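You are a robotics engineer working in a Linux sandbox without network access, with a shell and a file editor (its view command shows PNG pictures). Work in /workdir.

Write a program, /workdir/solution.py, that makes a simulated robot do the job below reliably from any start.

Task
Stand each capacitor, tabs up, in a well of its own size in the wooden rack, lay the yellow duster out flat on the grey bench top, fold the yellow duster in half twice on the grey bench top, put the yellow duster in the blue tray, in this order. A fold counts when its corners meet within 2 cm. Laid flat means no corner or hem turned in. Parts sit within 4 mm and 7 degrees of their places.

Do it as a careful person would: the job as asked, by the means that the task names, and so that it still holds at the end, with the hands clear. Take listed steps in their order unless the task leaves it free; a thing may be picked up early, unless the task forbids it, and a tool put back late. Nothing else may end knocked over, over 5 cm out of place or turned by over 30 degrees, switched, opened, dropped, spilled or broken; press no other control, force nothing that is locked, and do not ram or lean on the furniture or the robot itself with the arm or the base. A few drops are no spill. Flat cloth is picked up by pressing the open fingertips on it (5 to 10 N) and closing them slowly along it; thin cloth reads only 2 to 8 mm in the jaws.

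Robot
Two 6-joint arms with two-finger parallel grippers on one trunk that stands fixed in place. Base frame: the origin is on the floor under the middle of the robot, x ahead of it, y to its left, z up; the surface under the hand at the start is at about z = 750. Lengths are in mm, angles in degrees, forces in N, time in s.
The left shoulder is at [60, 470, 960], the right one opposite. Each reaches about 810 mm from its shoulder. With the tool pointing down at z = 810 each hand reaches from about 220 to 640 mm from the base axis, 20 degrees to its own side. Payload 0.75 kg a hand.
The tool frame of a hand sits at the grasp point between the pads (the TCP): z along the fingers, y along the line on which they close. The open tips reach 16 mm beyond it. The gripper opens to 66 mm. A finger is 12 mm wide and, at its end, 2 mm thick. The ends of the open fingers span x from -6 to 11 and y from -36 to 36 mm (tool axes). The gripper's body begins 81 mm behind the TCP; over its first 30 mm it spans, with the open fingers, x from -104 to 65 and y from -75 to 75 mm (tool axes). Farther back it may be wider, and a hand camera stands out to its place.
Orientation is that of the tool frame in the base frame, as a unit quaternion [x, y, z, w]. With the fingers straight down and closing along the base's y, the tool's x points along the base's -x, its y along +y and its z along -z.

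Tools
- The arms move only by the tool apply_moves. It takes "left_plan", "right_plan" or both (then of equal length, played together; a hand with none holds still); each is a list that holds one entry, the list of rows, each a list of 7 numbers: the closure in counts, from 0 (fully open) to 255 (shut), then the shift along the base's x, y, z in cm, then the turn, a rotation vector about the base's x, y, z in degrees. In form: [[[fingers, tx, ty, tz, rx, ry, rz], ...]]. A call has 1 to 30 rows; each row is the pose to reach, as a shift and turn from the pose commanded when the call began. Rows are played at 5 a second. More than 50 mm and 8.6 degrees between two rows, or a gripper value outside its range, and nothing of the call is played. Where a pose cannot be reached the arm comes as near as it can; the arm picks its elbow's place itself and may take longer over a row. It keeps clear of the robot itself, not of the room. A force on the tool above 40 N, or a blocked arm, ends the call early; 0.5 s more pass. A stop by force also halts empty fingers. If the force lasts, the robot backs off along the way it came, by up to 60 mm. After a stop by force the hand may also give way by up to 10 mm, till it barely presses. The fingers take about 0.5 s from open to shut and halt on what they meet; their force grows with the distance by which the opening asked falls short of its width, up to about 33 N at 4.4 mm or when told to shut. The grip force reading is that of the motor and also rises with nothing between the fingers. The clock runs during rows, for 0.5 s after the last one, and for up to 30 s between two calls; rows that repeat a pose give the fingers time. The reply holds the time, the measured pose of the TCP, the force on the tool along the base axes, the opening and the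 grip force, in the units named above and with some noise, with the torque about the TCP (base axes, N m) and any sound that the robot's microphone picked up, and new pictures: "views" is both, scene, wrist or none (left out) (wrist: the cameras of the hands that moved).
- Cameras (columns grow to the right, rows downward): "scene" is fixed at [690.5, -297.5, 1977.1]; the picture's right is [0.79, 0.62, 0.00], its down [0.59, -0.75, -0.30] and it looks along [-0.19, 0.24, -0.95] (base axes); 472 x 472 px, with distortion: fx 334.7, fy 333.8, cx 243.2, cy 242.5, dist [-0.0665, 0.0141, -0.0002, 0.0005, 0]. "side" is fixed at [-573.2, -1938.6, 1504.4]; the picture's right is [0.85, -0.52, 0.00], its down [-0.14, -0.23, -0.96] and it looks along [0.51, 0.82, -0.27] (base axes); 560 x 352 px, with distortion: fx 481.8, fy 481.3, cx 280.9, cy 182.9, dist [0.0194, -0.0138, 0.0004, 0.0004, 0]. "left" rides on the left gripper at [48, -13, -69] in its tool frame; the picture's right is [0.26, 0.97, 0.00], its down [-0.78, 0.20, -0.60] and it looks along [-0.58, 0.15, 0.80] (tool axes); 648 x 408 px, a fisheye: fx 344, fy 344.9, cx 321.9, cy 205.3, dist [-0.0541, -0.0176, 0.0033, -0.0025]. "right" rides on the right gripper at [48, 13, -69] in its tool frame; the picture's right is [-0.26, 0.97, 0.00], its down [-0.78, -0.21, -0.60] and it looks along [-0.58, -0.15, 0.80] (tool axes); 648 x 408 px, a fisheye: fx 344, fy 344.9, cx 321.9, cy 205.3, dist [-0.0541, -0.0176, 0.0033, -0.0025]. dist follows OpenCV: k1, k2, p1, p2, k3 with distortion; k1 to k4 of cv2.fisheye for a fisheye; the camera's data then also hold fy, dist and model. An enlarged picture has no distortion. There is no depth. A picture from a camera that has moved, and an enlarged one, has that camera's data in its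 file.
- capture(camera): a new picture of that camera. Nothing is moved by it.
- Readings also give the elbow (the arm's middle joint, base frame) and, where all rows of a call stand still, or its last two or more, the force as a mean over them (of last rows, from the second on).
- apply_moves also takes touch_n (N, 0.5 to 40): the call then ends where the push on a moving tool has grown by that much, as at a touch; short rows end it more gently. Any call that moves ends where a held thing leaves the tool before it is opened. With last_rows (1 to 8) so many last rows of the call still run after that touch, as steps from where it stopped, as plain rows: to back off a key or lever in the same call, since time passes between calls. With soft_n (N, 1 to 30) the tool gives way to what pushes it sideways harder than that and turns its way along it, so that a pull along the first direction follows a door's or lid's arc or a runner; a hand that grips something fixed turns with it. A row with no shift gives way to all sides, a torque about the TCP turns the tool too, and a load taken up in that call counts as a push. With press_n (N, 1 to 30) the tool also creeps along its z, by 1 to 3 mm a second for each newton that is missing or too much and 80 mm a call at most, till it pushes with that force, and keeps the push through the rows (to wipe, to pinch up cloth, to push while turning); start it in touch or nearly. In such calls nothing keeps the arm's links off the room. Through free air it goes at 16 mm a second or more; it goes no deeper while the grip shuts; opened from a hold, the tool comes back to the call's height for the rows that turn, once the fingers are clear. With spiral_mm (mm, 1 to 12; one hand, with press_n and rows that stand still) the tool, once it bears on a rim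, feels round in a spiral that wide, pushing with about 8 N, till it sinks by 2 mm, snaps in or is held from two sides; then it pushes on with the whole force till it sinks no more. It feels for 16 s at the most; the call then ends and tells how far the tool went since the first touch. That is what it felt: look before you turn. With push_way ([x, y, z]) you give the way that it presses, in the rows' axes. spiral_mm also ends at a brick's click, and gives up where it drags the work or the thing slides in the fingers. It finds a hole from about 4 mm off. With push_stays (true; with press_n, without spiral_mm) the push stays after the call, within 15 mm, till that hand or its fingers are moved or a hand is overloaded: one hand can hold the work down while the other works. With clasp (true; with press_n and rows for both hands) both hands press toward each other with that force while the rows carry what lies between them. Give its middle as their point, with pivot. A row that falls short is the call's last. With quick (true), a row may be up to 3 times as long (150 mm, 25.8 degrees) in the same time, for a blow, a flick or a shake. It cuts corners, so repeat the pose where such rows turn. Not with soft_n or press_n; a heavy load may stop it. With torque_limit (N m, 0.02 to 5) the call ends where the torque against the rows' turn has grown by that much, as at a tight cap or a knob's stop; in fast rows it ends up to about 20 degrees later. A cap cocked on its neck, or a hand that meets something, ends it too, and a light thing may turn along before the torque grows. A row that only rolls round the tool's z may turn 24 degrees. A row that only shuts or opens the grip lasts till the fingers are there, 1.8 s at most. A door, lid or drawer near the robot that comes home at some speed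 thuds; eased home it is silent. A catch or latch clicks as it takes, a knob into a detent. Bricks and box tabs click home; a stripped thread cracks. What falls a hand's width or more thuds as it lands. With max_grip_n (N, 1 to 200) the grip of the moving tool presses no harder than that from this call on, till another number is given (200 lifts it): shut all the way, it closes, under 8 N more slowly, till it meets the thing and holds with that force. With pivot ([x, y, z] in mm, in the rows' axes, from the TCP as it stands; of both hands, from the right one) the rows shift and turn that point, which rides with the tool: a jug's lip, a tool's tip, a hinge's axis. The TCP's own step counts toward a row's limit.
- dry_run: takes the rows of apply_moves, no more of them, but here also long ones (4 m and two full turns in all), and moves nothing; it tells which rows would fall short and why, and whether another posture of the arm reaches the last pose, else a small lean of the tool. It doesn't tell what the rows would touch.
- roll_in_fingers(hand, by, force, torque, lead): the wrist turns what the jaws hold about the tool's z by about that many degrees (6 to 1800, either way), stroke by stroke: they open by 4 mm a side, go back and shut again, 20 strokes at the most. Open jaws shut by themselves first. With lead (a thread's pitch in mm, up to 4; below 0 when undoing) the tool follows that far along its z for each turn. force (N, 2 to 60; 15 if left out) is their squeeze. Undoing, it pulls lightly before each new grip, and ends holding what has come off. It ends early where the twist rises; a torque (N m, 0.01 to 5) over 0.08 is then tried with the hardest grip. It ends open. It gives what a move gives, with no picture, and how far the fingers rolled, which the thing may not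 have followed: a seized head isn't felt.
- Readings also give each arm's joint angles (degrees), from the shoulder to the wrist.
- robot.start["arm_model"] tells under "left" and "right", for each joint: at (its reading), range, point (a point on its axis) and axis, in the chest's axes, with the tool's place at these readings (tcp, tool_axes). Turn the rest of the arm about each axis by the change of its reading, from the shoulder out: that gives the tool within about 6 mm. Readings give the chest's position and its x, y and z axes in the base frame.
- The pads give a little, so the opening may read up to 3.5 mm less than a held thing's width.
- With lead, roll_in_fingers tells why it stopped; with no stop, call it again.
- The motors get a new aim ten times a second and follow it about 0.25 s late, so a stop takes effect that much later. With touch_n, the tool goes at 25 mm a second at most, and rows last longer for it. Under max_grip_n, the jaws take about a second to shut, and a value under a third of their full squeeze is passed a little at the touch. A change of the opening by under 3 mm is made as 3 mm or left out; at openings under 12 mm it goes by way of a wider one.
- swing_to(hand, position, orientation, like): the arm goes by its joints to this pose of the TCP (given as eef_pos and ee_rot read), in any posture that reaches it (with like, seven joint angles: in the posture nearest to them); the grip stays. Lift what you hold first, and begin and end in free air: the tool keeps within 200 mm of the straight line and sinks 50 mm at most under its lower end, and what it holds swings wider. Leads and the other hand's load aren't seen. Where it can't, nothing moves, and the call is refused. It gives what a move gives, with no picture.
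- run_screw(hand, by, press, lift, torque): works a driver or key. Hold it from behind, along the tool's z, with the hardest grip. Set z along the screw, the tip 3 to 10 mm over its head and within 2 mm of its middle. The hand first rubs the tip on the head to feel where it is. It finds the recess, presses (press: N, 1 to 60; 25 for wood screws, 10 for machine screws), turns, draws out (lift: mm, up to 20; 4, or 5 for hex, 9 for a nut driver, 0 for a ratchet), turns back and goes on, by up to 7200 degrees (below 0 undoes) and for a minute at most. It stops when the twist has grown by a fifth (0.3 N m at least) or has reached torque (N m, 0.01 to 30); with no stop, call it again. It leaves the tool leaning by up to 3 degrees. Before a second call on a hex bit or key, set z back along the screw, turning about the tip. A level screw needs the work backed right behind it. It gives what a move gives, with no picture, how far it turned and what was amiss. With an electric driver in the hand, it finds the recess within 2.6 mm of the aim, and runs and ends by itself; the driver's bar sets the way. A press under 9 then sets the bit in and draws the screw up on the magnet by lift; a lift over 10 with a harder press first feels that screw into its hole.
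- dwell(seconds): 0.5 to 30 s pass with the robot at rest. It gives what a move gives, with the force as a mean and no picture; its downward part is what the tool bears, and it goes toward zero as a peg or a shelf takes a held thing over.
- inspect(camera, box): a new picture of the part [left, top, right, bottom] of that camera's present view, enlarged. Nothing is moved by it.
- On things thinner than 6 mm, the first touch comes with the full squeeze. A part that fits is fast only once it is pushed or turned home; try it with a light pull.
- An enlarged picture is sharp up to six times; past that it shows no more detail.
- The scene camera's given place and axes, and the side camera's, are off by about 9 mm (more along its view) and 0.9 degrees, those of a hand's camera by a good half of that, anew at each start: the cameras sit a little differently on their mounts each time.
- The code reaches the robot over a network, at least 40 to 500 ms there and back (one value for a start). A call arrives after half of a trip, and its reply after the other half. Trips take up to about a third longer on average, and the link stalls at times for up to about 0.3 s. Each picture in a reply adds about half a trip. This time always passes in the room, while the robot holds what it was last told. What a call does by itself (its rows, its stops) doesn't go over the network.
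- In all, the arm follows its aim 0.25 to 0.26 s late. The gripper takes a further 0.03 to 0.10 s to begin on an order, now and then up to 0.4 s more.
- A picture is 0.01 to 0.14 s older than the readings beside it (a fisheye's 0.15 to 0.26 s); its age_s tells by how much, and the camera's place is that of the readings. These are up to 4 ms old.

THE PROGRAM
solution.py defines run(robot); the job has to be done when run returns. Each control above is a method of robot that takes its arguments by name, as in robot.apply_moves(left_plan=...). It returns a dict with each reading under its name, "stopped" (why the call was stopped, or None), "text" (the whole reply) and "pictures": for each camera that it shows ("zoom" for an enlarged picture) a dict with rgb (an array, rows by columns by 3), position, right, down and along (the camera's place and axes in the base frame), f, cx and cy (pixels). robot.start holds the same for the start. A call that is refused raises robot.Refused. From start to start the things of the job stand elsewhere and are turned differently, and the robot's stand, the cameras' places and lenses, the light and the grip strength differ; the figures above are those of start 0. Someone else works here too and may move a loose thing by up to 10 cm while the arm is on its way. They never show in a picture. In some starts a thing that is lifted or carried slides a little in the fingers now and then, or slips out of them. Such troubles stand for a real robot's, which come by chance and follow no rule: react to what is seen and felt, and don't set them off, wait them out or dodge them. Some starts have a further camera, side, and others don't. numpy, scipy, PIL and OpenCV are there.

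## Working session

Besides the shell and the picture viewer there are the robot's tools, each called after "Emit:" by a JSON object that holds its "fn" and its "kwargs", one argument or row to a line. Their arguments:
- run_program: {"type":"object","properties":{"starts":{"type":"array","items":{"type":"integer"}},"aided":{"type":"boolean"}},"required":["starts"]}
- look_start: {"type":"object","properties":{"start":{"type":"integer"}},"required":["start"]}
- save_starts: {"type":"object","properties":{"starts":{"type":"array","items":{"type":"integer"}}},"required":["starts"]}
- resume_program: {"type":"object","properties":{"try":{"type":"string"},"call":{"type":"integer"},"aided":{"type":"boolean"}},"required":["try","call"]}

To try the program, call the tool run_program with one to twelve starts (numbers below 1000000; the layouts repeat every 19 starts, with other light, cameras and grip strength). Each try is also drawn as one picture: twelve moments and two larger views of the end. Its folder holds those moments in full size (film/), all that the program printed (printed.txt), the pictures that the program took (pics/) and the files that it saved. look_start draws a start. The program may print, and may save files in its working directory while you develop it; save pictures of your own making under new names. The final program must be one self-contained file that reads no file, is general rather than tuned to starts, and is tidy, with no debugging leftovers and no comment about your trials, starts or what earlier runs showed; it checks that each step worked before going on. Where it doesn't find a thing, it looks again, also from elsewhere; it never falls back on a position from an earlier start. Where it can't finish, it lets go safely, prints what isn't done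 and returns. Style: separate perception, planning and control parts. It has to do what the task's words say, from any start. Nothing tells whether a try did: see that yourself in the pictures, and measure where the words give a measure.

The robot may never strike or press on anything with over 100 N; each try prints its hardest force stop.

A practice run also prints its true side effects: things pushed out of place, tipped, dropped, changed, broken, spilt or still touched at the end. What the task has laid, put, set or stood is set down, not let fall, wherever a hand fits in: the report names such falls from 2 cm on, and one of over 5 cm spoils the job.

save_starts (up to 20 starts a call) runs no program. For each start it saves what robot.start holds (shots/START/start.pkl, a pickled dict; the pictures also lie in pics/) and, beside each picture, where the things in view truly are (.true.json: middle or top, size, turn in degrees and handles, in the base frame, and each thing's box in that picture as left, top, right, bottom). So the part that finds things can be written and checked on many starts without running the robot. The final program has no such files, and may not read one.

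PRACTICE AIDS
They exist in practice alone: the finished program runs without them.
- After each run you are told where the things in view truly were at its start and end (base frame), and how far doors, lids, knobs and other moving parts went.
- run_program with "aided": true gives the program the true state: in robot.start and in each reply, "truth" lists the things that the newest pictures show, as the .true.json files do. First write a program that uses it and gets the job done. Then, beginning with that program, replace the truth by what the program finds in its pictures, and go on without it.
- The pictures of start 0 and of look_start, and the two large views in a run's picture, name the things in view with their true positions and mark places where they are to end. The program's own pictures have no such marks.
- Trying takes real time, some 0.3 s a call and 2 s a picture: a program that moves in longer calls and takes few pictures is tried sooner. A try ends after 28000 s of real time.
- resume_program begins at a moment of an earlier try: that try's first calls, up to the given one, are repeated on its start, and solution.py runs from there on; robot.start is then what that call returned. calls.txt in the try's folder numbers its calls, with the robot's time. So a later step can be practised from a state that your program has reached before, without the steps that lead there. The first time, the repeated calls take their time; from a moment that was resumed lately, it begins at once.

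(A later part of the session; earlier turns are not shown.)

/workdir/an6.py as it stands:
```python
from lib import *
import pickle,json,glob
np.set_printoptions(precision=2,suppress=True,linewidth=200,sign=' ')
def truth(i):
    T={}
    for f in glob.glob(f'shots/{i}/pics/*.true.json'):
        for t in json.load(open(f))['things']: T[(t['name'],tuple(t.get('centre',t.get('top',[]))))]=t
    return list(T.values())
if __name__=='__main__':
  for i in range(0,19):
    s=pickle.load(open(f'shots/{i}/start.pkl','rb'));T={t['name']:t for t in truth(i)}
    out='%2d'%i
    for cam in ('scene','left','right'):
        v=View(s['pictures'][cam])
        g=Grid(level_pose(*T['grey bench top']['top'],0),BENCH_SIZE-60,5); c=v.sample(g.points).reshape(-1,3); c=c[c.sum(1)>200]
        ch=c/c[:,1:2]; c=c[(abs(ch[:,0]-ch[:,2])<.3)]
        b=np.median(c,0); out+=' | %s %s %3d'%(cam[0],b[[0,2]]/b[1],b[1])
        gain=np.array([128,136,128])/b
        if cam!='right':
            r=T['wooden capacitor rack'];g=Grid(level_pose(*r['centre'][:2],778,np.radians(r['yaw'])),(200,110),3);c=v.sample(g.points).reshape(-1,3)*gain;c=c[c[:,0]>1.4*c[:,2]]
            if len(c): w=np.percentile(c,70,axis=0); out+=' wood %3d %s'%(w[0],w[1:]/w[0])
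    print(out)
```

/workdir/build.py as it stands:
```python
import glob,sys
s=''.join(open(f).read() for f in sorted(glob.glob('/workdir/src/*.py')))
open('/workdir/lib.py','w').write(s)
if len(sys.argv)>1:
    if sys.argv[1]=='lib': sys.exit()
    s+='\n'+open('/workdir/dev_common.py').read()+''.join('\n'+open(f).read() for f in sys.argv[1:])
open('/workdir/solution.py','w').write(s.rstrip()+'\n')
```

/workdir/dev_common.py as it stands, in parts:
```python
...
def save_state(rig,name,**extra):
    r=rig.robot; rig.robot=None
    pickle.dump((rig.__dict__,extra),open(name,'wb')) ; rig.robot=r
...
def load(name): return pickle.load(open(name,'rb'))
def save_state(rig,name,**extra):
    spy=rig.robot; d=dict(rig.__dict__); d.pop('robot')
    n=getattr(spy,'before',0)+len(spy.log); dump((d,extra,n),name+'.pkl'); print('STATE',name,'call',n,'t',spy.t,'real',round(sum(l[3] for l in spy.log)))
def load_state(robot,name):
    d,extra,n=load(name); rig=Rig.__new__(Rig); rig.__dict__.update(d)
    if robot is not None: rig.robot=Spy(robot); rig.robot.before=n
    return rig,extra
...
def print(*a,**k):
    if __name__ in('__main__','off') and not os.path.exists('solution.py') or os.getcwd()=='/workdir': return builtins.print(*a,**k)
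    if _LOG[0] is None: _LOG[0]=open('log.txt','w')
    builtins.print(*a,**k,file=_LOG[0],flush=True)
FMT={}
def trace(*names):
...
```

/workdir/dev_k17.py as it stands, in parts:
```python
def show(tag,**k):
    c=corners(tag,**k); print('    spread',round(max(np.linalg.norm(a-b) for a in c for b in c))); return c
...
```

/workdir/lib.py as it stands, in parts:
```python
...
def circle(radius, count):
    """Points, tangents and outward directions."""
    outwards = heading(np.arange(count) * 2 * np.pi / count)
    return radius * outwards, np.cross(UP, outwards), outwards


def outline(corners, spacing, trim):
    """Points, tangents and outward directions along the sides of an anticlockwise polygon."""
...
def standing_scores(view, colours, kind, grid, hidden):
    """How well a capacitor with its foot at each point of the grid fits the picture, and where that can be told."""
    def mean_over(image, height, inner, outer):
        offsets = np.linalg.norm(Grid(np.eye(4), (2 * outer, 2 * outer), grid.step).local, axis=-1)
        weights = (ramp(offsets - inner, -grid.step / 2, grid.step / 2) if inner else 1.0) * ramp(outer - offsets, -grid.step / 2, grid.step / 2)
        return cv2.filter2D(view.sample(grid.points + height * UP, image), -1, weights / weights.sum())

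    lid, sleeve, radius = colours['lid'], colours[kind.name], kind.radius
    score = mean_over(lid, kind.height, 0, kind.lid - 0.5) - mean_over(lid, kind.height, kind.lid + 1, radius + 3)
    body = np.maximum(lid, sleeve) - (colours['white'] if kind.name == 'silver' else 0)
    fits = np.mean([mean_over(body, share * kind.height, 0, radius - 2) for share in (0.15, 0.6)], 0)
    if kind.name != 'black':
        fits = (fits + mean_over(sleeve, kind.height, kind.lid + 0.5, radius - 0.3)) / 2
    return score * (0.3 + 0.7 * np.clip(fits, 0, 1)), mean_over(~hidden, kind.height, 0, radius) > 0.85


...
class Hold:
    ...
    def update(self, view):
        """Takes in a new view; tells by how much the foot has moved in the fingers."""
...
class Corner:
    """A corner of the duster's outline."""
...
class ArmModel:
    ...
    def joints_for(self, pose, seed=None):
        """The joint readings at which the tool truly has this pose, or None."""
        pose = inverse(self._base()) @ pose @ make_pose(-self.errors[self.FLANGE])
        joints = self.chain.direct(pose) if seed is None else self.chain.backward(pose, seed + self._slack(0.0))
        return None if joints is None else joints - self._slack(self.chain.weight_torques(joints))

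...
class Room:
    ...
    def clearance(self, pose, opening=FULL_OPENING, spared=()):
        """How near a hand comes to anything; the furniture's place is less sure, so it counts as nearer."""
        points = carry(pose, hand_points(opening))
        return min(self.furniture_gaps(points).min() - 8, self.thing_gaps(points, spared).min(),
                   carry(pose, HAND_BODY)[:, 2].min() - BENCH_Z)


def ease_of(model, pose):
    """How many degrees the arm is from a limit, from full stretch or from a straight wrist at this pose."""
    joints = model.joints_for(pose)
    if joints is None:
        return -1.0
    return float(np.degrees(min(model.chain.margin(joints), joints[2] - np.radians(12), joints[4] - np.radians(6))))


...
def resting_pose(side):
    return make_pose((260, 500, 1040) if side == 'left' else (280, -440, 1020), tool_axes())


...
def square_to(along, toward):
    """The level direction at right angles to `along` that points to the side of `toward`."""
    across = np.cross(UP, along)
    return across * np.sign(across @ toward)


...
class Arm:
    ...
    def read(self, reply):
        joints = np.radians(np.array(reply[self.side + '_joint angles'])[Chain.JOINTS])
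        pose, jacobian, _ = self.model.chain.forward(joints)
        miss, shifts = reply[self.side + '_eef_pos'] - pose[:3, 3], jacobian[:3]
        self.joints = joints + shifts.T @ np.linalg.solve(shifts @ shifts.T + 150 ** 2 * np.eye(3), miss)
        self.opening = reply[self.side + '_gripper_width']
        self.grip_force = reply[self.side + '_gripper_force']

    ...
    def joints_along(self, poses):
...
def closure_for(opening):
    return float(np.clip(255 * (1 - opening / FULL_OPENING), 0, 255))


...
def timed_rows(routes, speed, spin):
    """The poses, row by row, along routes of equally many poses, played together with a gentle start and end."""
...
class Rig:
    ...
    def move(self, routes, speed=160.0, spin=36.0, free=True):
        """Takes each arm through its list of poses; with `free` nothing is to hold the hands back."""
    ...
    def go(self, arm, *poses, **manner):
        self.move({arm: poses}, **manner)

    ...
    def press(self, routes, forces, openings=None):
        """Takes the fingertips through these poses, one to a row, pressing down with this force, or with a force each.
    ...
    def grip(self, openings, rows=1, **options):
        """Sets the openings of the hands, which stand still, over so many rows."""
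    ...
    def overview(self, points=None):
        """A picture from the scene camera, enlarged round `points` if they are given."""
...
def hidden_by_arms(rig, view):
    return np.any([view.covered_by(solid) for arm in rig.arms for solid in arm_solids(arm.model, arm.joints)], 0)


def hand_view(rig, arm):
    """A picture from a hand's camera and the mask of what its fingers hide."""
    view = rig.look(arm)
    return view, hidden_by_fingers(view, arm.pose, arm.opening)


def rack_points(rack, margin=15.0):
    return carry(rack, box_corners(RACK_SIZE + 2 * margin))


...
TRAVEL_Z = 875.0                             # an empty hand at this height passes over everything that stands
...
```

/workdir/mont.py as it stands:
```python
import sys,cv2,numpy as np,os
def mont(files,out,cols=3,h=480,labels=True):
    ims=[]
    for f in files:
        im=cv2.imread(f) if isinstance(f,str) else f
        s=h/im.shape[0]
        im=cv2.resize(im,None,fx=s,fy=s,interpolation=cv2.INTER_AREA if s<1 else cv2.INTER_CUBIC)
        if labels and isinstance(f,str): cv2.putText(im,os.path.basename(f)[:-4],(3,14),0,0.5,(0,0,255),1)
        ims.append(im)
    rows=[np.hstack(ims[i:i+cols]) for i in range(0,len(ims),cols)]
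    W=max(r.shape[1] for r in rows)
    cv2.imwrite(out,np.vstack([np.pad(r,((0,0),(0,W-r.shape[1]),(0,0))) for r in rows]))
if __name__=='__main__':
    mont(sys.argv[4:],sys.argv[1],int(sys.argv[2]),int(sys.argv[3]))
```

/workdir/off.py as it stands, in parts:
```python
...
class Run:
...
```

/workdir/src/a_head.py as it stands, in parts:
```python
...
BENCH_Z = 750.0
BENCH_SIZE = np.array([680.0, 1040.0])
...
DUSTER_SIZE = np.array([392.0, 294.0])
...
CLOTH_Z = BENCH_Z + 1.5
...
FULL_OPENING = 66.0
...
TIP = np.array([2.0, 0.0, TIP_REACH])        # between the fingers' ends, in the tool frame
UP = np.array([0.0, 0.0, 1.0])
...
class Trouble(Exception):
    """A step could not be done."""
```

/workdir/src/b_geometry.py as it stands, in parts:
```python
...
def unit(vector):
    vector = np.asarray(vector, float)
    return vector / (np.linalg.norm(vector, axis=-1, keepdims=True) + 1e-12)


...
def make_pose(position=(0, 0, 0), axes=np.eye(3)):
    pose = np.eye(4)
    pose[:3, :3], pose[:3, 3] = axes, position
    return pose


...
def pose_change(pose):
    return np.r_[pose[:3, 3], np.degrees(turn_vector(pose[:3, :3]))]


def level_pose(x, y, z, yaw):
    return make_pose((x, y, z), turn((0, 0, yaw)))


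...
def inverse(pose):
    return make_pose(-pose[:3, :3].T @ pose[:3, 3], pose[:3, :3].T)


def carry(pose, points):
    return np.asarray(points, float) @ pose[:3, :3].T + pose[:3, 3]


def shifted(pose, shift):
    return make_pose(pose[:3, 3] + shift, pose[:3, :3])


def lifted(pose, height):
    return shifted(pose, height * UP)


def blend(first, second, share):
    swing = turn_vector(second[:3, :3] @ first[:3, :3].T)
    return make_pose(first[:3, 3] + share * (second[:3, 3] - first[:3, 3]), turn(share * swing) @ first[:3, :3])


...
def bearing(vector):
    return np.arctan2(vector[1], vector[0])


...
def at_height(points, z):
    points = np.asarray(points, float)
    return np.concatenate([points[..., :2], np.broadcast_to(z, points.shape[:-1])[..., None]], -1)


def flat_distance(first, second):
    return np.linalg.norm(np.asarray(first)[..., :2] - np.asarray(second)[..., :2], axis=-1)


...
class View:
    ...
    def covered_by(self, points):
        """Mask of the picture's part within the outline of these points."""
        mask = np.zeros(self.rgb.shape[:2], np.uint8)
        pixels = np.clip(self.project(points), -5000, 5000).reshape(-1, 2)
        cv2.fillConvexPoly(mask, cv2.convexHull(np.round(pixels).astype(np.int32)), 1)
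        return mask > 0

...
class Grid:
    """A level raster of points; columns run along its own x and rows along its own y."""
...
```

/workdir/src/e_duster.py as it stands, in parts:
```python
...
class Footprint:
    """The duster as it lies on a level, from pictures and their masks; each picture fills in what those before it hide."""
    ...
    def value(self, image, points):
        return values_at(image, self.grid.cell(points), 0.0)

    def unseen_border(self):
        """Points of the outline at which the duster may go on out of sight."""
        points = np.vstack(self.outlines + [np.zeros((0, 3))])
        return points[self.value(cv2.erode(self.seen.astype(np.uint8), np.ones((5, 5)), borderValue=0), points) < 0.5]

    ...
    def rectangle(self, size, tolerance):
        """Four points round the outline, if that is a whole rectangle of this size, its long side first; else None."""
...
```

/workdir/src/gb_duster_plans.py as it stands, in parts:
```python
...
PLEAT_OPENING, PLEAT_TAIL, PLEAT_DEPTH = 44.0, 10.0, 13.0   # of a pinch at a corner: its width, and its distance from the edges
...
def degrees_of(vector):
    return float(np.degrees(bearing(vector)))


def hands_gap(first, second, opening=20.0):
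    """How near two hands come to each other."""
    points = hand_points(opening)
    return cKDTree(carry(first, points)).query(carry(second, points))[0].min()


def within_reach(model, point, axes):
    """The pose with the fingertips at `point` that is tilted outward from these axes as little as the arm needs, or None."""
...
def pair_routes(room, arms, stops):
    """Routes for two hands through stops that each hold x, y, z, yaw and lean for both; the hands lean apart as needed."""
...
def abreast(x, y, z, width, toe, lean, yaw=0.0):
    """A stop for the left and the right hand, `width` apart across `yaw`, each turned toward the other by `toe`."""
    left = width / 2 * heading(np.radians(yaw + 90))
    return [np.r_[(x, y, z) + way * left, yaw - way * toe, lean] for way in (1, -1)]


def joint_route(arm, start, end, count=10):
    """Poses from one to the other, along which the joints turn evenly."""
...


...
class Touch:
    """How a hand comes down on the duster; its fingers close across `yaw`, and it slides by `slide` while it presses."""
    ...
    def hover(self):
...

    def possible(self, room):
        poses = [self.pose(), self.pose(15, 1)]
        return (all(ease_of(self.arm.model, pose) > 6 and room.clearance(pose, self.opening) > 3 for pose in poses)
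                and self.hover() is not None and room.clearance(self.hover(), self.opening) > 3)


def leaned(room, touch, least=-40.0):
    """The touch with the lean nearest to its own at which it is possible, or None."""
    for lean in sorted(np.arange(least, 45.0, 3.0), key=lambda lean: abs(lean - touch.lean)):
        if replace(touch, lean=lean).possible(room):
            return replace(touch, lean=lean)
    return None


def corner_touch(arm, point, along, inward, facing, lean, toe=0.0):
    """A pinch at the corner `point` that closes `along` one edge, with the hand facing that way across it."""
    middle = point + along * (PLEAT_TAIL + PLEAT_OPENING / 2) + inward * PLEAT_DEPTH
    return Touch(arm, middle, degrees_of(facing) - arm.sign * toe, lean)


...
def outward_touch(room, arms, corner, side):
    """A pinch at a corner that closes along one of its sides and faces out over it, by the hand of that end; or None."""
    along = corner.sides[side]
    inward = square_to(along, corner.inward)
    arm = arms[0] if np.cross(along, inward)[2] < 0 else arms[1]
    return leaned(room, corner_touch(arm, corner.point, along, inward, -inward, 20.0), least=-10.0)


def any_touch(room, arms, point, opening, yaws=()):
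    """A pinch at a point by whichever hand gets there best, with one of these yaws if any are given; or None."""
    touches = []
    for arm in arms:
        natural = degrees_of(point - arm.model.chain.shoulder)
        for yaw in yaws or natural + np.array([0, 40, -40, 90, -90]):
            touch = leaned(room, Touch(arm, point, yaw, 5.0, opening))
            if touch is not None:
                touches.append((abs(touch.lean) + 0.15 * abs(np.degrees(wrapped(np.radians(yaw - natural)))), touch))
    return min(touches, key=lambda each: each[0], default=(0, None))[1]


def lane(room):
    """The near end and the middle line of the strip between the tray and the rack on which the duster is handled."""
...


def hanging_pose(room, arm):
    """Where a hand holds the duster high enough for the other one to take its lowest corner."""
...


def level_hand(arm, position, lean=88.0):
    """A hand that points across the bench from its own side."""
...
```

```bash
cd /workdir && python3 - <<'E'
p='src/gb_duster_plans.py'; s=open(p).read()
old=s[s.index("def leaned("):s.index("def corner_touch(")]
new='''def fitted(room, touch, play=0.0, least=-40.0):
    """The possible touch that is most like this one in its lean and, within `play` degrees, in its yaw; or None."""
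    ways = itertools.product(np.arange(-play, play + 1, 8.0), np.arange(-84.0, 85.0, 3.0))
    for yaw, lean in sorted(ways, key=lambda way: abs(way[0]) + abs(way[1])):
        changed = replace(touch, yaw=touch.yaw + yaw, lean=touch.lean + lean)
        if least <= changed.lean < 45 and changed.possible(room):
            return changed
    return None


'''
s=s.replace(old,new)
s=s.replace("return leaned(room, corner_touch(arm, corner.point, along, inward, -inward, 20.0), least=-10.0)","return fitted(room, corner_touch(arm, corner.point, along, inward, -inward, 20.0), 24, least=-10.0)")
s=s.replace("touch = leaned(room, Touch(arm, point, yaw, 5.0, opening))","touch = fitted(room, Touch(arm, point, yaw, 5.0, opening))")
s=s.replace("poses = [self.pose(), self.pose(15, 1)]","poses = [self.pose(), self.pose(0, 0.7), self.pose(15, 0.7)]")
s=s.replace("for share in","for share in")
s+='''

def first_touch(room, arms, footprint):
    """How to take up a duster that lies anyhow, and whether that is at a true corner."""
    for corner in footprint.corners():
        if corner.likeness > 0.3 and corner.blunt < 6:
            touches = [outward_touch(room, arms, corner, side) for side in np.argsort([-footprint.run(corner, side) for side in (0, 1)])]
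            touch = next((each for each in touches if each is not None), None)
            if touch is not None:
                return touch, True
    points = footprint.points[::97]
    inner = points[footprint.value(footprint.depth(), points) > 14]
    reach = flat_distance(inner, footprint.points.mean(0)) - np.maximum(0.0, inner[:, 0] - 480)
    for point in inner[np.argsort(-reach)][::4]:
        touch = any_touch(room, arms, point, 54.0)
        if touch is not None:
            return touch, False
    raise Trouble('the duster is out of reach')


def apex_touch(room, arms, footprint):
    """With the duster laid out from its diagonal: a pinch, by one hand, at the corner that a short edge joins to the other."""
    for corner in footprint.corners():
        for keeper, side in itertools.product(arms, (0, 1)):
            way = at_height(keeper.tip - corner.point, 0.0)
            if corner.likeness > 0.4 and 170 < np.linalg.norm(way) < 305 and unit(way) @ corner.sides[side] > 0.93:
                touch = outward_touch(room, arms, corner, side)
                if touch is not None and touch.arm is not keeper:
                    return touch
    return None


def far_corner_touches(room, arms, footprint):
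    """Pinches at the two corners of a short edge that lies across, on the far side of the duster; or None."""
    corners = [corner for corner in footprint.corners() if corner.true]
    for left, right in itertools.permutations(corners, 2):
        along = unit(right.point - left.point)
        inward = np.cross(along, UP)
        if (-45 < flat_distance(left.point, right.point) - DUSTER_SIZE[1] < 12 and inward[0] < -0.6
                and min(left.inward @ unit(inward + along), right.inward @ unit(inward - along)) > 0.9):
            touches = [fitted(room, replace(corner_touch(arm, corner.point, way, inward, -inward, 32.0, 12.0),
                                            slide=way * PLEAT_OPENING / 2), 24)
                       for arm, corner, way in zip(arms, (left, right), (along, -along))]
            if all(touches) and hands_gap(*(touch.pose(0, 1) for touch in touches)) > 12:
                return touches
    return None
'''
open(p,'w').write(s)
p='src/e_duster.py'; s=open(p).read()
s=s.replace('''    def unseen_border(self):''','''    def depth(self):
        """How far each cell lies inside the outline."""
        return cv2.distanceTransform(self.cloth.astype(np.uint8), cv2.DIST_L2, 3) * self.grid.step

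    def run(self, corner, side):
        """How far the outline goes on straight along one side of a corner."""
        lengths = np.arange(10.0, 400.0, 3.0)
        misses = cKDTree(np.vstack(self.outlines)).query(corner.point + lengths[:, None] * corner.sides[side])[0]
        return lengths[np.argmax(np.r_[misses[:-1], np.inf] > 4)]

    def unseen_border(self):''')
open(p,'w').write(s)
E
cat > src/l_spreading.py <<'E'


# ======================================================================================================
# The job: looking at the duster, and what the fingers do on it
# ======================================================================================================

def look_at_duster(rig, room, level=CLOTH_Z):
    """The duster's footprint from the scene camera; the hands' cameras fill in what their arms hide."""
    def masked(view, hidden):
        return view, hidden | view.covered_by(np.vstack([rack_points(room.rack, 2), at_height(rack_points(room.rack, 2), BENCH_Z)]))

    view = rig.overview()
    whole = Footprint([masked(view, hidden_by_arms(rig, view))], Grid(at_level(room.bench, level), BENCH_SIZE + (60, 0), 3.0))
    if not whole.cloth.any():
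        raise Trouble('the duster is not in sight')
    low, high = whole.points.min(0) - 45, whole.points.max(0) + 45
    grid = Grid(make_pose((low + high) / 2), high - low, 1.0)
    view = rig.overview(np.vstack(whole.outlines)[:, None] + circle(25, 8)[0])
    pictures = [masked(view, hidden_by_arms(rig, view))]
    footprint = Footprint(pictures, grid)
    if len(footprint.unseen_border()) > 20:
        footprint = Footprint(pictures + [masked(*hand_view(rig, arm)) for arm in rig.arms], grid)
    return footprint


def holds_cloth(arm):
    return arm.closure == closure_for(0) and arm.opening > 0.9


def check_holds(*arms):
    if not all(holds_cloth(arm) for arm in arms):
        raise Trouble('the duster is not in the fingers')


def carry_duster(rig, routes, speed=150.0):
    rig.move(routes, speed=speed, spin=40.0, free=False)
    check_holds(*routes)


def high_pose(arm, pose, height=TRAVEL_Z):
    """The pose above this one from which an empty hand passes over everything."""
    return within_reach(arm.model, at_height(carry(pose, TIP), max(height, carry(pose, TIP)[2])), pose[:3, :3])


def go_empty(rig, goals):
    """Takes empty hands to these poses, over the things on the bench."""
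    rig.move({arm: [high_pose(arm, arm.pose), *joint_route(arm, high_pose(arm, arm.pose), high_pose(arm, pose)), pose]
              for arm, pose in goals.items()}, speed=220.0, spin=55.0)


def stand_back(rig, *arms):
    go_empty(rig, {arm: resting_pose(arm.side) for arm in arms or rig.arms})


def aim(rig, touches, footprint):
    """Takes the hands over their places, and corrects these by what their own cameras show."""
    for touch in touches:
        touch.arm.closure = closure_for(touch.opening)
    go_empty(rig, {touch.arm: touch.hover() for touch in touches})
    for touch in touches:
        drift = footprint.drift(*hand_view(rig, touch.arm), touch.point)
        if drift is None:
            raise Trouble('the duster is not where it was')
        touch.point = touch.point + drift


def press_on(rig, touches, force):
    rig.move({touch.arm: [touch.pose(15), touch.pose(3)] for touch in touches}, speed=80, free=False)
    rig.press({touch.arm: [touch.pose()] * 3 for touch in touches}, force)


def slide_along(rig, touches, shares, force, openings=None):
    return rig.press({touch.arm: [touch.pose(0, share) for share in shares] for touch in touches}, force, openings)


def pinch_up(rig, touches, force):
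    """Presses the open fingertips on the duster, closes them along it, and lifts the pleats a little."""
    press_on(rig, touches, force)
    if any(touch.slide.any() for touch in touches):
        slide_along(rig, touches, np.linspace(0.2, 1, 5), force, np.linspace(touches[0].opening, 18, 5))
    for _ in range(3):
        if not slide_along(rig, touches, [1], force, [0.0])['stopped']:
            break
    for lighter in (2, -1):
        slide_along(rig, touches, [1] * 3, lighter)
    carry_duster(rig, {touch.arm: [touch.pose(12, 1)] for touch in touches}, speed=30)


def lift_off(rig, *arms):
    rig.move({arm: [within_reach(arm.model, arm.tip + 40 * UP, arm.pose[:3, :3])] for arm in arms}, speed=100, free=False)


def open_pleats(rig, touches):
    """Sets the pleats down, and opens the pressed fingers to draw them flat."""
    press_on(rig, touches, 4)
    opening = touches[0].opening
    slide_along(rig, touches, np.r_[np.linspace(0, 1, 7)[1:], 1, 1], 4, np.r_[np.linspace(8, opening, 6)[1:], [opening] * 3])
    rig.press({touch.arm: [touch.arm.pose] * 2 for touch in touches}, 0)
    lift_off(rig, *(touch.arm for touch in touches))


def drag(rig, touches):
    """Slides the duster along under the pressed fingertips."""
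    for touch in touches:
        touch.arm.closure = closure_for(touch.opening)
    press_on(rig, touches, 2)
    rows = int(max(np.linalg.norm(touch.slide) for touch in touches) / 9) + 2
    slide_along(rig, touches, np.r_[np.linspace(0, 1, rows)[1:], 1, 1], 2)
    lift_off(rig, *(touch.arm for touch in touches))


def release(rig, *arms):
    rig.grip({arm: 30.0 for arm in arms})
    lift_off(rig, *arms)


# ======================================================================================================
# The job: laying the duster out flat
# ======================================================================================================

def hang_up(rig, room, arm):
    """Lifts the duster by one hand till it hangs free, while the other one makes ready below."""
    other, pose = rig.other(arm), hanging_pose(room, arm)
    other.closure = 0.0
    start, ready = high_pose(arm, arm.pose, 900.0), level_hand(other, carry(pose, TIP) + (-70, 230 * other.sign, -440), 82)
    carry_duster(rig, {arm: [start, *joint_route(arm, start, pose)]}, speed=180)
    go_empty(rig, {other: ready})


def take_lowest_corner(rig, room, holder):
    """The free hand grips the corner that hangs lowest."""
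    arm, level = rig.other(holder), holder.tip[2] - 465
    for _ in range(3):
        pictures = []
        for ahead in (-70, 110):
            rig.go(arm, level_hand(arm, at_height(holder.tip, level + 25) + (ahead, 230 * arm.sign, 0), 82), speed=200)
            pictures.append(hand_view(rig, arm))
        tip = lowest_tip(pictures, holder.tip)
        if tip is None:
            raise Trouble('no corner of the hanging duster is in sight')
        if tip[2] < level + 50:
            rig.go(arm, level_hand(arm, tip + (0, 110 * arm.sign, 25), 82))
            tip = lowest_tip(pictures + [hand_view(rig, arm)], holder.tip)
            if tip is not None:
                back = level_hand(arm, tip + 18 * UP) @ make_pose((0, 0, -80))
                rig.go(arm, back, level_hand(arm, tip + 18 * UP), speed=90)
                rig.grip({arm: 0.0})
                if holds_cloth(arm):
                    return
                arm.closure = 0.0
                rig.go(arm, back)
        else:
            level = tip[2]
    raise Trouble('the fingers miss the lowest corner')


def hold_level(rig, room, holder, x, z, yaws):
    """Brings the two hands, one above the other, to the same height, with the duster just slack between them."""
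    arms, middle = rig.arms, lane(room)[1] + 20
    span = 0.88 * np.linalg.norm(holder.tip - rig.other(holder).tip)
    half_way = {arm: np.r_[x - 40, middle + arm.sign * 0.35 * span, z + 70 + (0.33 if arm is holder else -0.33) * span,
                           -75 * arm.sign, 65] for arm in arms}
    stops = [[np.r_[arm.tip, (-70 if arm is holder else -95) * arm.sign, 85] for arm in arms], [half_way[arm] for arm in arms],
             [np.r_[x, middle + arm.sign * span / 2, z, yaw, 35] for arm, yaw in zip(arms, yaws)]]
    carry_duster(rig, pair_routes(room, arms, stops))
    return span


def lay_from_diagonal(rig, room, holder, pleated):
    """Lays the duster down as two triangles whose tips trail; gives the pinch for one of them."""
    near, middle = lane(room)
    yaws = [(10 if pleated and arm is holder else -55) * arm.sign for arm in rig.arms]
    span = hold_level(rig, room, holder, near + 220, 1060.0, yaws)
    path = ((220, -180, 1060, 35), (310, -180, 1010, 35), (290, -175, 950, 30), (190, -160, 880, 20), (90, -140, 815, 10), (20, -120, 775, 5))
    carry_duster(rig, pair_routes(room, rig.arms, [
        [(near + x, middle + y + (arm is rig.left) * span, z, yaw, lean) for arm, yaw in zip(rig.arms, yaws)] for x, y, z, lean in path]))
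    for shift in (0, -110):
        if shift:
            carry_duster(rig, pair_routes(room, rig.arms, [
                [(*(arm.tip + step), yaw, 5) for arm, yaw in zip(rig.arms, yaws)] for step in ((0, 0, 20), (0, shift, 20))]), speed=100)
        footprint = look_at_duster(rig, room)
        touch = apex_touch(room, rig.arms, footprint)
        if touch is not None:
            return touch, footprint
    raise Trouble('no third corner of the duster lies open')


def raise_edge(rig, room, width):
    """Lifts the duster by the short edge between the hands till it hangs free."""
    (near, middle), (left, right) = lane(room), rig.arms
    centre, yaw = (left.tip + right.tip) / 2, degrees_of(left.tip - right.tip) - 90
    start = [np.r_[arm.tip + 30 * UP, degrees_of(arm.pose[:3, 1]) - 90, 25] for arm in rig.arms]
    stops = [start, abreast(*centre[:2], 880, width, 12, 35, 0.7 * yaw), abreast(near + 140, middle, 1060, width, 12, 55, 0.1 * yaw),
             abreast(near + 12, middle, 1150, width, 12, 70)]
    carry_duster(rig, pair_routes(room, rig.arms, stops))


def lay_away(rig, room, width):
    """Lays the hanging duster out away from the robot, after a stroke over the bench that unrolls its free corners."""
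    near, middle = lane(room)

    def along(*path):
        return pair_routes(room, rig.arms, [abreast(near + x, middle, z, width, 12, lean) for x, z, lean in path])

    carry_duster(rig, along((12, 1150, 70), (30, 1110, 70), (110, 1050, 70), (330, 1030, 70), (300, 1100, 72), (240, 1150, 72), (12, 1150, 70)), 200)
    carry_duster(rig, along((12, 1150, 70), (22, 1118, 70), (52, 1080, 70), (190, 945, 60), (325, 810, 42), (365, 775, 38)), 130)
    touches = [fitted(room, Touch(arm, np.array([near + 376, middle + arm.sign * (width / 2 - 3), CLOTH_Z]), -12.0 * arm.sign, 36.0,
                                  slide=np.array([4, arm.sign * 0.75 * PLEAT_OPENING, 0])), 32) for arm in rig.arms]
    if not all(touches):
        raise Trouble('the hands do not get to the far edge')
    open_pleats(rig, touches)


def lay_toward(rig, room, width):
    """Lays the hanging duster out toward the robot, so that its free corners end on the far side."""
    near, middle = lane(room)
    path = ((12, 1150, 70), (360, 1140, 76), (350, 1100, 72), (310, 1060, 62), (180, 930, 38), (55, 800, 14), (15, 764, 8))
    carry_duster(rig, pair_routes(room, rig.arms, [abreast(near + x, middle, z, width, 12, lean) for x, z, lean in path]))
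    release(rig, *rig.arms)


def spread_out(rig, room, footprint):
    """Gets from any heap to a duster that lies open along the lane: a corner, the opposite one, and then a short edge."""
    touch, pleated = first_touch(room, rig.arms, footprint)
    holder = touch.arm
    aim(rig, [touch], footprint)
    pinch_up(rig, [touch], 7)
    hang_up(rig, room, holder)
    take_lowest_corner(rig, room, holder)
    if not pleated:
        hold_level(rig, room, holder, lane(room)[0] + 140, 1100.0, (-55, 55))
        rig.grip({holder: FULL_OPENING})
        rig.go(holder, shifted(holder.pose, (0, 120 * holder.sign, 30)))
        holder = rig.other(holder)
        hang_up(rig, room, holder)
        take_lowest_corner(rig, room, holder)
    touch, footprint = lay_from_diagonal(rig, room, holder, pleated)
    release(rig, touch.arm)
    aim(rig, [touch], footprint)
    pinch_up(rig, [touch], 7)
    width = np.linalg.norm(rig.left.tip - rig.right.tip)
    raise_edge(rig, room, width)
    (lay_away if pleated and touch.arm is not holder else lay_toward)(rig, room, width)


def lay_anew(rig, room, footprint, touches):
    """Takes an open duster up by its far corners and lays it out again."""
    aim(rig, touches, footprint)
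    pinch_up(rig, touches, 7)
    width = np.linalg.norm(rig.left.tip - rig.right.tip) + 6
    raise_edge(rig, room, width)
    lay_away(rig, room, width)
E
python3 - <<'E'
p='/workdir/src/b_geometry.py'; s=open(p).read()
s=s.replace('''def blend(first''','''def at_level(pose, z):
    return lifted(pose, z - pose[2, 3])


def blend(first''')
open(p,'w').write(s)
E
cat > dev_m0.py <<'E'
def begin(robot,path):
    global SPY,rig,room,L,R,E
    rig,E=load_state(robot,'/workdir/runs/'+path+'.pkl'); SPY=rig.robot; room=E['room']; L,R=rig.arms
    for a in rig.arms: a.guessed=getattr(a,'guessed',False)
    return rig
def gauge():
    if 'T' not in E:
        rig.overview(); rk=SPY.truth['wooden capacitor rack']; tr=SPY.truth['blue tray']
        a=np.array(rk['centre'][:2])-tr['centre'][:2]; b=room.rack[:2,3]-room.tray[:2,3]
        dy=bearing(b)-bearing(a); E['T']=level_pose(*room.rack[:2,3],0,dy)@inverse(level_pose(*rk['centre'][:2],0,0)); print('gauge',pose_change(E['T']))
    return E['T']
def tc(new=False):
    if new: SPY.capture(camera='scene')
    return carry(E['T'],np.array(SPY.truth['yellow duster']['own_corners']))
def I(x): return np.round(np.asarray(x,float)).astype(int).tolist()
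def hands(): return f"L{I(L.tip)} {L.opening} R{I(R.tip)} {R.opening}"
def save(name): save_state(rig,name,**E)
def snap(tag):
    near,mid=lane(room); rig.overview(at_height(np.array([near+190,mid])+circle(290,8)[0][:,:2],750.)); print('   *',tag,'call',SPY.before+len(SPY.log),I(tc()),hands())
def tstr(t): return None if t is None else f"{t.arm.side} {I(t.point[:2])} yaw {t.yaw:.0f} lean {t.lean:.0f}"
FMT.update(look_at_duster=lambda r,a:f"area {r.area/1e3:.0f} "+' '.join(f"{I(c.point[:2])}/{c.likeness:.2f}/{c.blunt:.0f}" for c in r.corners())+f" truth {I(tc())}",
  first_touch=lambda r,a:f"{tstr(r[0])} {r[1]}",apex_touch=lambda r,a:tstr(r),far_corner_touches=lambda r,a:r and [tstr(t) for t in r],
  lowest_tip=lambda r,a:f"{None if r is None else I(r)} truth {I(tc()[tc()[:,2].argmin()])}",
  aim=lambda r,a:[tstr(t) for t in a[1]])
for n in 'pinch_up hang_up take_lowest_corner hold_level raise_edge lay_away lay_toward open_pleats drag'.split(): FMT[n]=lambda r,a:hands()
_drift=Footprint.drift
def drift(s,view,hidden,point):
    k=cv2.minMaxLoc; got=[]
    def m(c): got.append(k(c)[0]); return k(c)
    cv2.minMaxLoc=m
    try: r=_drift(s,view,hidden,point)
    finally: cv2.minMaxLoc=k
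    print('    drift',r,'cost %.3f'%got[0]); return r
Footprint.drift=drift
trace(*[n for n in FMT if n in globals()])
E
cat > dev_m1.py <<'E'
def run(robot):
    begin(robot,'012_start13/racked'); gauge()
    stand_back(rig)
    fp=look_at_duster(rig,room)
    for n in ('hold_level','raise_edge','lay_from_diagonal'):
        def mk(f,n):
            def g(*a):
                r=f(*a); snap(n); SPY.inspect(camera='side',box=[150,60,430,340]); return r
            return g
        globals()[n]=mk(globals()[n],n)
    spread_out(rig,room,fp)
    stand_back(rig); fp=look_at_duster(rig,room); print(fp.rectangle(DUSTER_SIZE,10)); save('flat')
E
python3 build.py lib && cat > an40.py <<'E'
from off import *
r=Run('014_start13','trail','014_start13'); rig=r.rig; room=r.room
v=r.view(269); fp=Footprint([(v,v.hidden)],Grid(level_pose(431,66,CLOTH_Z,0),(400,400),1.0))
for c in fp.corners(): print(c, fp.run(c,0),fp.run(c,1),[outward_touch(room,rig.arms,c,s) for s in(0,1)])
t,p=first_touch(room,rig.arms,fp); print(t.arm.side,t.point,t.yaw,t.lean,p)
E
python3 an40.py
```

```text
Corner(point=array([ 400.29,  160.  ,  751.5 ]), sides=array([[-1.  , -0.  , -0.  ],
       [ 0.13, -0.99, -0.  ]]), likeness=np.float64(0.401368753345006), blunt=np.float64(1.0400937226007365)) 58.0 88.0 [Touch(arm=<lib.Arm object at 0x7f9591620190>, point=array([ 368.29,  147.  ,  751.5 ]), yaw=np.float64(90.0), lean=np.float64(41.0), opening=44.0, slide=array([ 0.,  0.,  0.])), Touch(arm=<lib.Arm object at 0x7f95abd378c0>, point=array([ 391.66,  126.55,  751.5 ]), yaw=np.float64(7.645047117545633), lean=np.float64(20.0), opening=44.0, slide=array([ 0.,  0.,  0.]))]
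left [ 391.66  126.55  751.5 ] 7.645047117545633 20.0 True
```

```bash
cd /workdir && python3 - <<'E'
p='src/e_duster.py'; s=open(p).read()
s=s.replace(s[s.index("    def run(self"):s.index("    def unseen_border")],'')
open(p,'w').write(s)
p='src/gb_duster_plans.py'; s=open(p).read()
s=s.replace("np.argsort([-footprint.run(corner, side) for side in (0, 1)])","np.argsort(np.abs(corner.sides[:, 1]))")
s=s.replace("corner.likeness > 0.3 and","corner.likeness > 0.25 and")
open(p,'w').write(s)
E
python3 build.py lib && cat > an41.py <<'E'
# dry run of the spreading plans with a fake robot that follows perfectly
from off import *
import lib
rig,E=load_state(None,'runs/012_start13/racked.pkl'); L,R=rig.arms
rooms=load('rooms.pkl')
class Fake(Rig):
    def know_command(s,a): pass
    def move(s,routes,speed=160,spin=36,free=True):
        arms=list(routes); timed=timed_rows([[a.pose]+list(routes[a]) for a in arms],speed,spin)
        tr=[a.joints_along(p) for a,p in zip(arms,timed)]
        s.t+=len(timed[0])*.2+.9
        for k in range(len(timed[0])):
            for a,t in zip(arms,tr): a.joints=t[k]
            for a in arms:
                c=s.room.clearance(a.pose,a.opening if a.closure<250 else 5)
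                if c<s.worst[0]: s.worst=(round(c),s.tag,a.side,a.tip.round())
                pit=np.degrees(a.joints[4])
                if pit<s.pitch[0]: s.pitch=(round(pit),s.tag,a.side)
            g=hands_gap(L.pose,R.pose)
            if g<s.gap[0]: s.gap=(round(g),s.tag)
    def press(s,routes,f,openings=None):
        for a in routes:
            a.joints=a.joints_along(routes[a])[-1]
            if openings is not None: a.closure=closure_for(openings[-1]); a.opening=max(2,openings[-1])
        s.t+=2; return {'stopped':None}
    def grip(s,o,rows=1):
        for a in o: a.closure=closure_for(o[a]); a.opening=max(2,o[a])
rig.__class__=Fake
lib.hand_view=lambda rig,a:(None,None)
def dry(s,room,holder,pleated=True,apex='near'):
    rig.room=room; rig.worst=(99,); rig.gap=(999,); rig.pitch=(99,); rig.t=0
    for a in rig.arms: a.joints=a.model.joints_for(resting_pose(a.side))
    near,mid=lane(room); dx=room.bench[0,3]-600
    def tag(t): rig.tag=t
    tag('first')
    c=Corner(np.array([400+dx,162,751.5]),np.array([[-1.,0,0],[0,-1,0]]),1,0)
    t=outward_touch(room,rig.arms,c,0 if holder is R else 1); assert t.arm is holder
    go_empty(rig,{t.arm:t.hover()}); pinch_up(rig,[t],7); tag('hang'); hang_up(rig,room,holder); tag('low')
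    lib.lowest_tip=lambda p,h:h+(-30,60,-462)
    take_lowest_corner(rig,room,holder)
    if not pleated:
        tag('swap'); hold_level(rig,room,holder,near+140,1100.,(-55,55)); rig.grip({holder:66}); rig.go(holder,shifted(holder.pose,(0,120*holder.sign,30))); holder=rig.other(holder)
        tag('hang2'); hang_up(rig,room,holder); take_lowest_corner(rig,room,holder)
    tag('diag')
    class FP:
        def corners(s):
            k=holder if apex=='near' else rig.other(holder); p=at_height(k.tip+(205,-k.sign*125,0),751.5); a=unit(at_height(k.tip-p,0))
            return [Corner(p,np.array([a,square_to(a,np.array([0,-k.sign,0.]))]),1,0)]
    lib.look_at_duster=lambda *a:FP()
    t,_=lay_from_diagonal(rig,room,holder,pleated); info=(t.arm.side,t.point.round(),round(t.yaw),t.lean)
    tag('apex'); release(rig,t.arm); go_empty(rig,{t.arm:t.hover()}); pinch_up(rig,[t],7)
    w=np.linalg.norm(L.tip-R.tip); tag('raise'); raise_edge(rig,room,w); tag('lay')
    (lay_away if pleated and t.arm is not holder else lay_toward)(rig,room,w); tag('back'); stand_back(rig)
    return info,round(w),rig.worst,rig.gap,rig.pitch,round(rig.t)
if __name__=='__main__':
  for s,args in [(s,(R,)) for s in (13,1,5,11,14,15,16)]+[(s,a) for s in (1,11) for a in ((L,),(R,True,'far'),(R,False),(L,False,'far'))]:
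    try: print(s,args[0].side,args[1:],*dry(s,rooms[s],*args))
    except Trouble as e: print(s,args[0].side,args[1:],'TROUBLE',rig.tag,e)
E
time python3 an41.py
```

```text
13 right () TROUBLE lay the hands do not get to the far edge
1 right () TROUBLE lay the hands do not get to the far edge
5 right () TROUBLE lay the hands do not get to the far edge
11 right () TROUBLE lay the hands do not get to the far edge
14 right () TROUBLE lay the hands do not get to the far edge
15 right () TROUBLE lay the hands do not get to the far edge
16 right () TROUBLE lay the hands do not get to the far edge
1 left () TROUBLE lay the hands do not get to the far edge
1 right (True, 'far') ('right', array([ 451.,   70.,  752.]), 59, np.float64(26.0)) 210 (8, 'lay', 'left', array([ 275.,  129.,  764.])) (23, 'apex') (15, 'raise', 'left') 78
1 right (False,) ('right', array([ 451.,   74.,  752.]), 59, np.float64(26.0)) 210 (8, 'lay', 'left', array([ 275.,  129.,  764.])) (23, 'apex') (15, 'raise', 'left') 97
1 left (False, 'far') ('right', array([ 451.,   70.,  752.]), 59, np.float64(26.0)) 210 (8, 'lay', 'left', array([ 275.,  129.,  764.])) (22, 'apex') (15, 'raise', 'left') 96
11 left () TROUBLE lay the hands do not get to the far edge
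11 right (True, 'far') ('right', array([ 427.,   70.,  752.]), 59, np.float64(23.0)) 212 (8, 'diag', 'right', array([256., -96., 783.])) (23, 'apex') (16, 'raise', 'left') 78
11 right (False,) ('right', array([ 427.,   74.,  752.]), 59, np.float64(23.0)) 212 (8, 'lay', 'left', array([ 266.,  130.,  790.])) (23, 'apex') (16, 'raise', 'left') 97
11 left (False, 'far') ('right', array([ 427.,   70.,  752.]), 59, np.float64(23.0)) 212 (8, 'lay', 'left', array([ 266.,  130.,  790.])) (23, 'apex') (16, 'raise', 'left') 95
real	0m32.486s
user	0m32.348s
sys	0m0.067s
```

```bash
cd /workdir && cat > an42.py <<'E'
from off import *
rig,E=load_state(None,'runs/012_start13/racked.pkl'); L,R=rig.arms
rooms=load('rooms.pkl')
for s in (13,1,5,14,15):
  room=rooms[s]
  for x in (636,625,615,605):
    out=[]
    for arm in(L,R):
        t=fitted(room,Touch(arm,np.array([x,24+arm.sign*90,CLOTH_Z]),-12.*arm.sign,36.,slide=np.array([4,arm.sign*33,0])),32)
        out.append(t and (t.yaw,t.lean))
    print(s,x,out)
room=rooms[13]
for yaw in (12,28,36):
  for lean in (36,39,42,44):
    t=Touch(R,np.array([636,-66,CLOTH_Z]),yaw,lean); print(yaw,lean,round(ease_of(R.model,t.pose()),1),round(room.clearance(t.pose(),44),1),t.hover() is not None)
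E
python3 an42.py
```

```text
13 636 [(np.float64(-12.0), np.float64(36.0)), None]
13 625 [(np.float64(-12.0), np.float64(36.0)), None]
13 615 [(np.float64(-12.0), np.float64(36.0)), None]
13 605 [(np.float64(-12.0), np.float64(36.0)), (np.float64(4.0), np.float64(39.0))]
1 636 [(np.float64(-20.0), np.float64(30.0)), None]
1 625 [(np.float64(-20.0), np.float64(30.0)), None]
1 615 [(np.float64(4.0), np.float64(33.0)), None]
1 605 [(np.float64(12.0), np.float64(36.0)), (np.float64(4.0), np.float64(39.0))]
5 636 [None, None]
5 625 [None, None]
5 615 [(np.float64(4.0), np.float64(42.0)), None]
5 605 [(np.float64(-4.0), np.float64(42.0)), (np.float64(4.0), np.float64(39.0))]
14 636 [None, None]
14 625 [None, None]
14 615 [(np.float64(12.0), np.float64(42.0)), None]
14 605 [(np.float64(12.0), np.float64(36.0)), (np.float64(4.0), np.float64(39.0))]
15 636 [(np.float64(-12.0), np.float64(36.0)), None]
15 625 [(np.float64(-12.0), np.float64(36.0)), None]
15 615 [(np.float64(-12.0), np.float64(36.0)), None]
15 605 [(np.float64(-12.0), np.float64(36.0)), (np.float64(4.0), np.float64(39.0))]
12 36 -0.6 15.9 True
12 39 2.1 14.6 True
12 42 4.0 13.4 True
12 44 4.9 10.2 True
28 36 3.7 -3.8 True
28 39 5.9 -4.3 True
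28 42 7.5 -5.4 True
28 44 8.3 -9.0 True
36 36 4.0 -6.9 True
36 39 6.2 -8.5 True
36 42 7.8 -9.1 True
36 44 8.6 -9.4 True
```

```bash
cd /workdir && python3 - <<'E'
p='src/gb_duster_plans.py'; s=open(p).read()
s=s.replace("ease_of(self.arm.model, pose) > 6 and","ease_of(self.arm.model, pose) > 2 and")
s+='''

def pair_fitted(room, choices, play):
    """The first of several choices of two touches that both hands can make at once."""
    for choice in choices:
        touches = [fitted(room, touch, play) for touch in choice]
        if all(touches) and min(hands_gap(*(touch.pose(0, share) for touch in touches)) for share in (0, 1)) > 12:
            return touches
    raise Trouble('the hands do not get to their places on the duster')


def far_edge_touches(room, arms, width):
    """Where pleats that are `width` apart are set down and opened, as far out as the duster's length needs."""
    near, middle = lane(room)
    return pair_fitted(room, ([Touch(arm, np.array([near + x, middle + arm.sign * (width / 2 - 3), CLOTH_Z]), -12.0 * arm.sign, 36.0,
                                     slide=np.array([4, arm.sign * 0.75 * PLEAT_OPENING, 0])) for arm in arms]
                              for x in range(372, 280, -12)), 24)


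def smoothing_touches(room, arms, footprint):
    """Strokes near the far corners of the open duster that draw it smooth, and wholly onto the bench."""
    near, middle = lane(room)
    points = footprint.points
    far, aside = np.percentile(points[:, 0], 99), np.median(points[:, 1])
    shift = np.array([np.clip(near + 12 - np.percentile(points[:, 0], 0.3), 14, 70), np.clip(middle - aside, -30, 30), 0])
    return pair_fitted(room, ([Touch(arm, np.array([far - back, aside + arm.sign * (DUSTER_SIZE[1] / 2 - inset), CLOTH_Z]),
                                     -24.0 * arm.sign, 28.0, 40.0, shift + (0, 12 * arm.sign, 0)) for arm in arms]
                              for back in (30, 50, 75, 100) for inset in (32, 52)), 24)
'''
open(p,'w').write(s)
p='src/l_spreading.py'; s=open(p).read()
old=s[s.index("    carry_duster(rig, along((12, 1150, 70), (22"):s.index("def lay_toward")]
new='''    touches = far_edge_touches(room, rig.arms, width)
    end = touches[0].point[0] - near
    carry_duster(rig, along((12, 1150, 70), (22, 1118, 70), (52, 1080, 70), (end - 170, 945, 60), (end - 45, 810, 42), (end - 10, 775, 38)), 130)
    open_pleats(rig, touches)
    stand_back(rig)
    touches = smoothing_touches(room, rig.arms, look_at_duster(rig, room))
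    drag(rig, touches)


'''
s=s.replace(old,new)
s=s.replace('''    for touch in touches:
        touch.arm.closure = closure_for(touch.opening)
    press_on(rig, touches, 2)''','''    hover(rig, touches)
    press_on(rig, touches, 2)''')
s=s.replace('''def aim(rig, touches, footprint):
    """Takes the hands over their places, and corrects these by what their own cameras show."""
    for touch in touches:
        touch.arm.closure = closure_for(touch.opening)
    go_empty(rig, {touch.arm: touch.hover() for touch in touches})
''','''def hover(rig, touches):
    for touch in touches:
        touch.arm.closure = closure_for(touch.opening)
    go_empty(rig, {touch.arm: touch.hover() for touch in touches})


def aim(rig, touches, footprint):
    """Takes the hands over their places, and corrects these by what their own cameras show."""
    hover(rig, touches)
''')
open(p,'w').write(s)
p='an41.py'; s=open(p).read()
s=s.replace("    class FP:\n","    class FP:\n        points=Grid(level_pose(near+170,mid,751.5,0),DUSTER_SIZE,4).points.reshape(-1,3)\n")
open(p,'w').write(s)
E
python3 build.py lib; time python3 an41.py
```

```text
13 right () ('left', array([ 451.,   23.,  752.]), -59, np.float64(20.0)) 208 (2, 'lay', 'right', array([599., -89., 757.])) (63, 'lay') (24, 'raise', 'left') 101
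1 right () TROUBLE lay the right arm does not reach [632. -84. 769.]
5 right () TROUBLE lay the right arm does not reach [ 607. -100.  769.]
11 right () ('left', array([ 427.,   23.,  752.]), -59, np.float64(20.0)) 209 (8, 'diag', 'right', array([256., -96., 783.])) (61, 'lay') (24, 'raise', 'left') 101
14 right () TROUBLE lay the right arm does not reach [632. -84. 769.]
15 right () ('left', array([ 451.,   23.,  752.]), -59, np.float64(20.0)) 208 (-2, 'lay', 'left', array([ 637.,  149.,  764.])) (63, 'lay') (24, 'raise', 'left') 101
16 right () ('left', array([ 427.,   23.,  752.]), -59, np.float64(20.0)) 209 (8, 'diag', 'right', array([256., -96., 783.])) (61, 'lay') (24, 'raise', 'left') 101
1 left () TROUBLE lay the right arm does not reach [632. -84. 769.]
1 right (True, 'far') ('right', array([ 451.,   70.,  752.]), 59, np.float64(23.0)) 210 (8, 'lay', 'left', array([ 275.,  129.,  764.])) (22, 'apex') (15, 'raise', 'left') 78
1 right (False,) ('right', array([ 451.,   74.,  752.]), 59, np.float64(23.0)) 210 (8, 'lay', 'left', array([ 275.,  129.,  764.])) (22, 'apex') (15, 'raise', 'left') 97
1 left (False, 'far') ('right', array([ 451.,   70.,  752.]), 59, np.float64(23.0)) 210 (8, 'lay', 'left', array([ 275.,  129.,  764.])) (22, 'apex') (15, 'raise', 'left') 96
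11 left () ('right', array([ 427.,   74.,  752.]), 59, np.float64(20.0)) 212 (8, 'diag', 'left', array([ 256.,  304.,  783.])) (64, 'lay') (24, 'lay', 'left') 103
11 right (True, 'far') ('right', array([ 427.,   70.,  752.]), 59, np.float64(20.0)) 212 (8, 'diag', 'right', array([256., -96., 783.])) (22, 'apex') (16, 'raise', 'left') 78
11 right (False,) ('right', array([ 427.,   74.,  752.]), 59, np.float64(20.0)) 212 (8, 'lay', 'left', array([ 266.,  130.,  790.])) (23, 'apex') (16, 'raise', 'left') 97
11 left (False, 'far') ('right', array([ 427.,   70.,  752.]), 59, np.float64(20.0)) 212 (8, 'lay', 'left', array([ 266.,  130.,  790.])) (22, 'apex') (16, 'raise', 'left') 95
real	0m42.625s
user	0m42.428s
sys	0m0.057s
```

```bash
cd /workdir && python3 - <<'E'
p='src/gb_duster_plans.py'; s=open(p).read()
old=s[s.index("    def possible("):s.index("def fitted(")]
new='''    def possible(self, room):
        return (all(ease_of(self.arm.model, self.pose(15, share)) > 0.5 for share in (0, 1))
                and all(room.clearance(self.pose(0, share), self.opening) > 3 for share in (0, 0.7))
                and self.hover() is not None and room.clearance(self.hover(), self.opening) > 3)


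'''
s=s.replace(old,new)
open(p,'w').write(s)
E
python3 build.py lib; time python3 an41.py | cut -c1-220; python3 build.py dev_m0.py dev_m1.py
```

```text
13 right () TROUBLE first the right arm does not reach [ 368.  146.  779.]
1 right () TROUBLE first the right arm does not reach [ 368.  146.  779.]
5 right () TROUBLE first the right arm does not reach [ 368.  146.  779.]
11 right () ('left', array([ 427.,   23.,  752.]), -59, np.float64(20.0)) 209 (8, 'diag', 'right', array([256., -96., 783.])) (61, 'lay') (24, 'raise', 'left') 101
14 right () TROUBLE first the right arm does not reach [ 368.  146.  779.]
15 right () TROUBLE first the right arm does not reach [ 368.  146.  779.]
16 right () ('left', array([ 427.,   23.,  752.]), -59, np.float64(20.0)) 209 (8, 'diag', 'right', array([256., -96., 783.])) (61, 'lay') (24, 'raise', 'left') 101
1 left () TROUBLE lay the right arm does not reach [619. -79. 772.]
1 right (True, 'far') TROUBLE first the right arm does not reach [ 368.  146.  779.]
1 right (False,) TROUBLE first the right arm does not reach [ 368.  146.  779.]
1 left (False, 'far') ('right', array([ 451.,   70.,  752.]), 59, np.float64(23.0)) 210 (8, 'lay', 'left', array([ 275.,  129.,  764.])) (22, 'apex') (15, 'raise', 'left') 96
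11 left () ('right', array([ 427.,   74.,  752.]), 59, np.float64(20.0)) 212 (8, 'diag', 'left', array([ 256.,  304.,  783.])) (64, 'lay') (24, 'lay', 'left') 103
11 right (True, 'far') ('right', array([ 427.,   70.,  752.]), 59, np.float64(20.0)) 212 (8, 'diag', 'right', array([256., -96., 783.])) (22, 'apex') (16, 'raise', 'left') 78
11 right (False,) ('right', array([ 427.,   74.,  752.]), 59, np.float64(20.0)) 212 (8, 'lay', 'left', array([ 266.,  130.,  790.])) (23, 'apex') (16, 'raise', 'left') 97
11 left (False, 'far') ('right', array([ 427.,   70.,  752.]), 59, np.float64(20.0)) 212 (8, 'lay', 'left', array([ 266.,  130.,  790.])) (22, 'apex') (16, 'raise', 'left') 95
real	0m19.679s
user	0m19.722s
sys	0m0.085s
```

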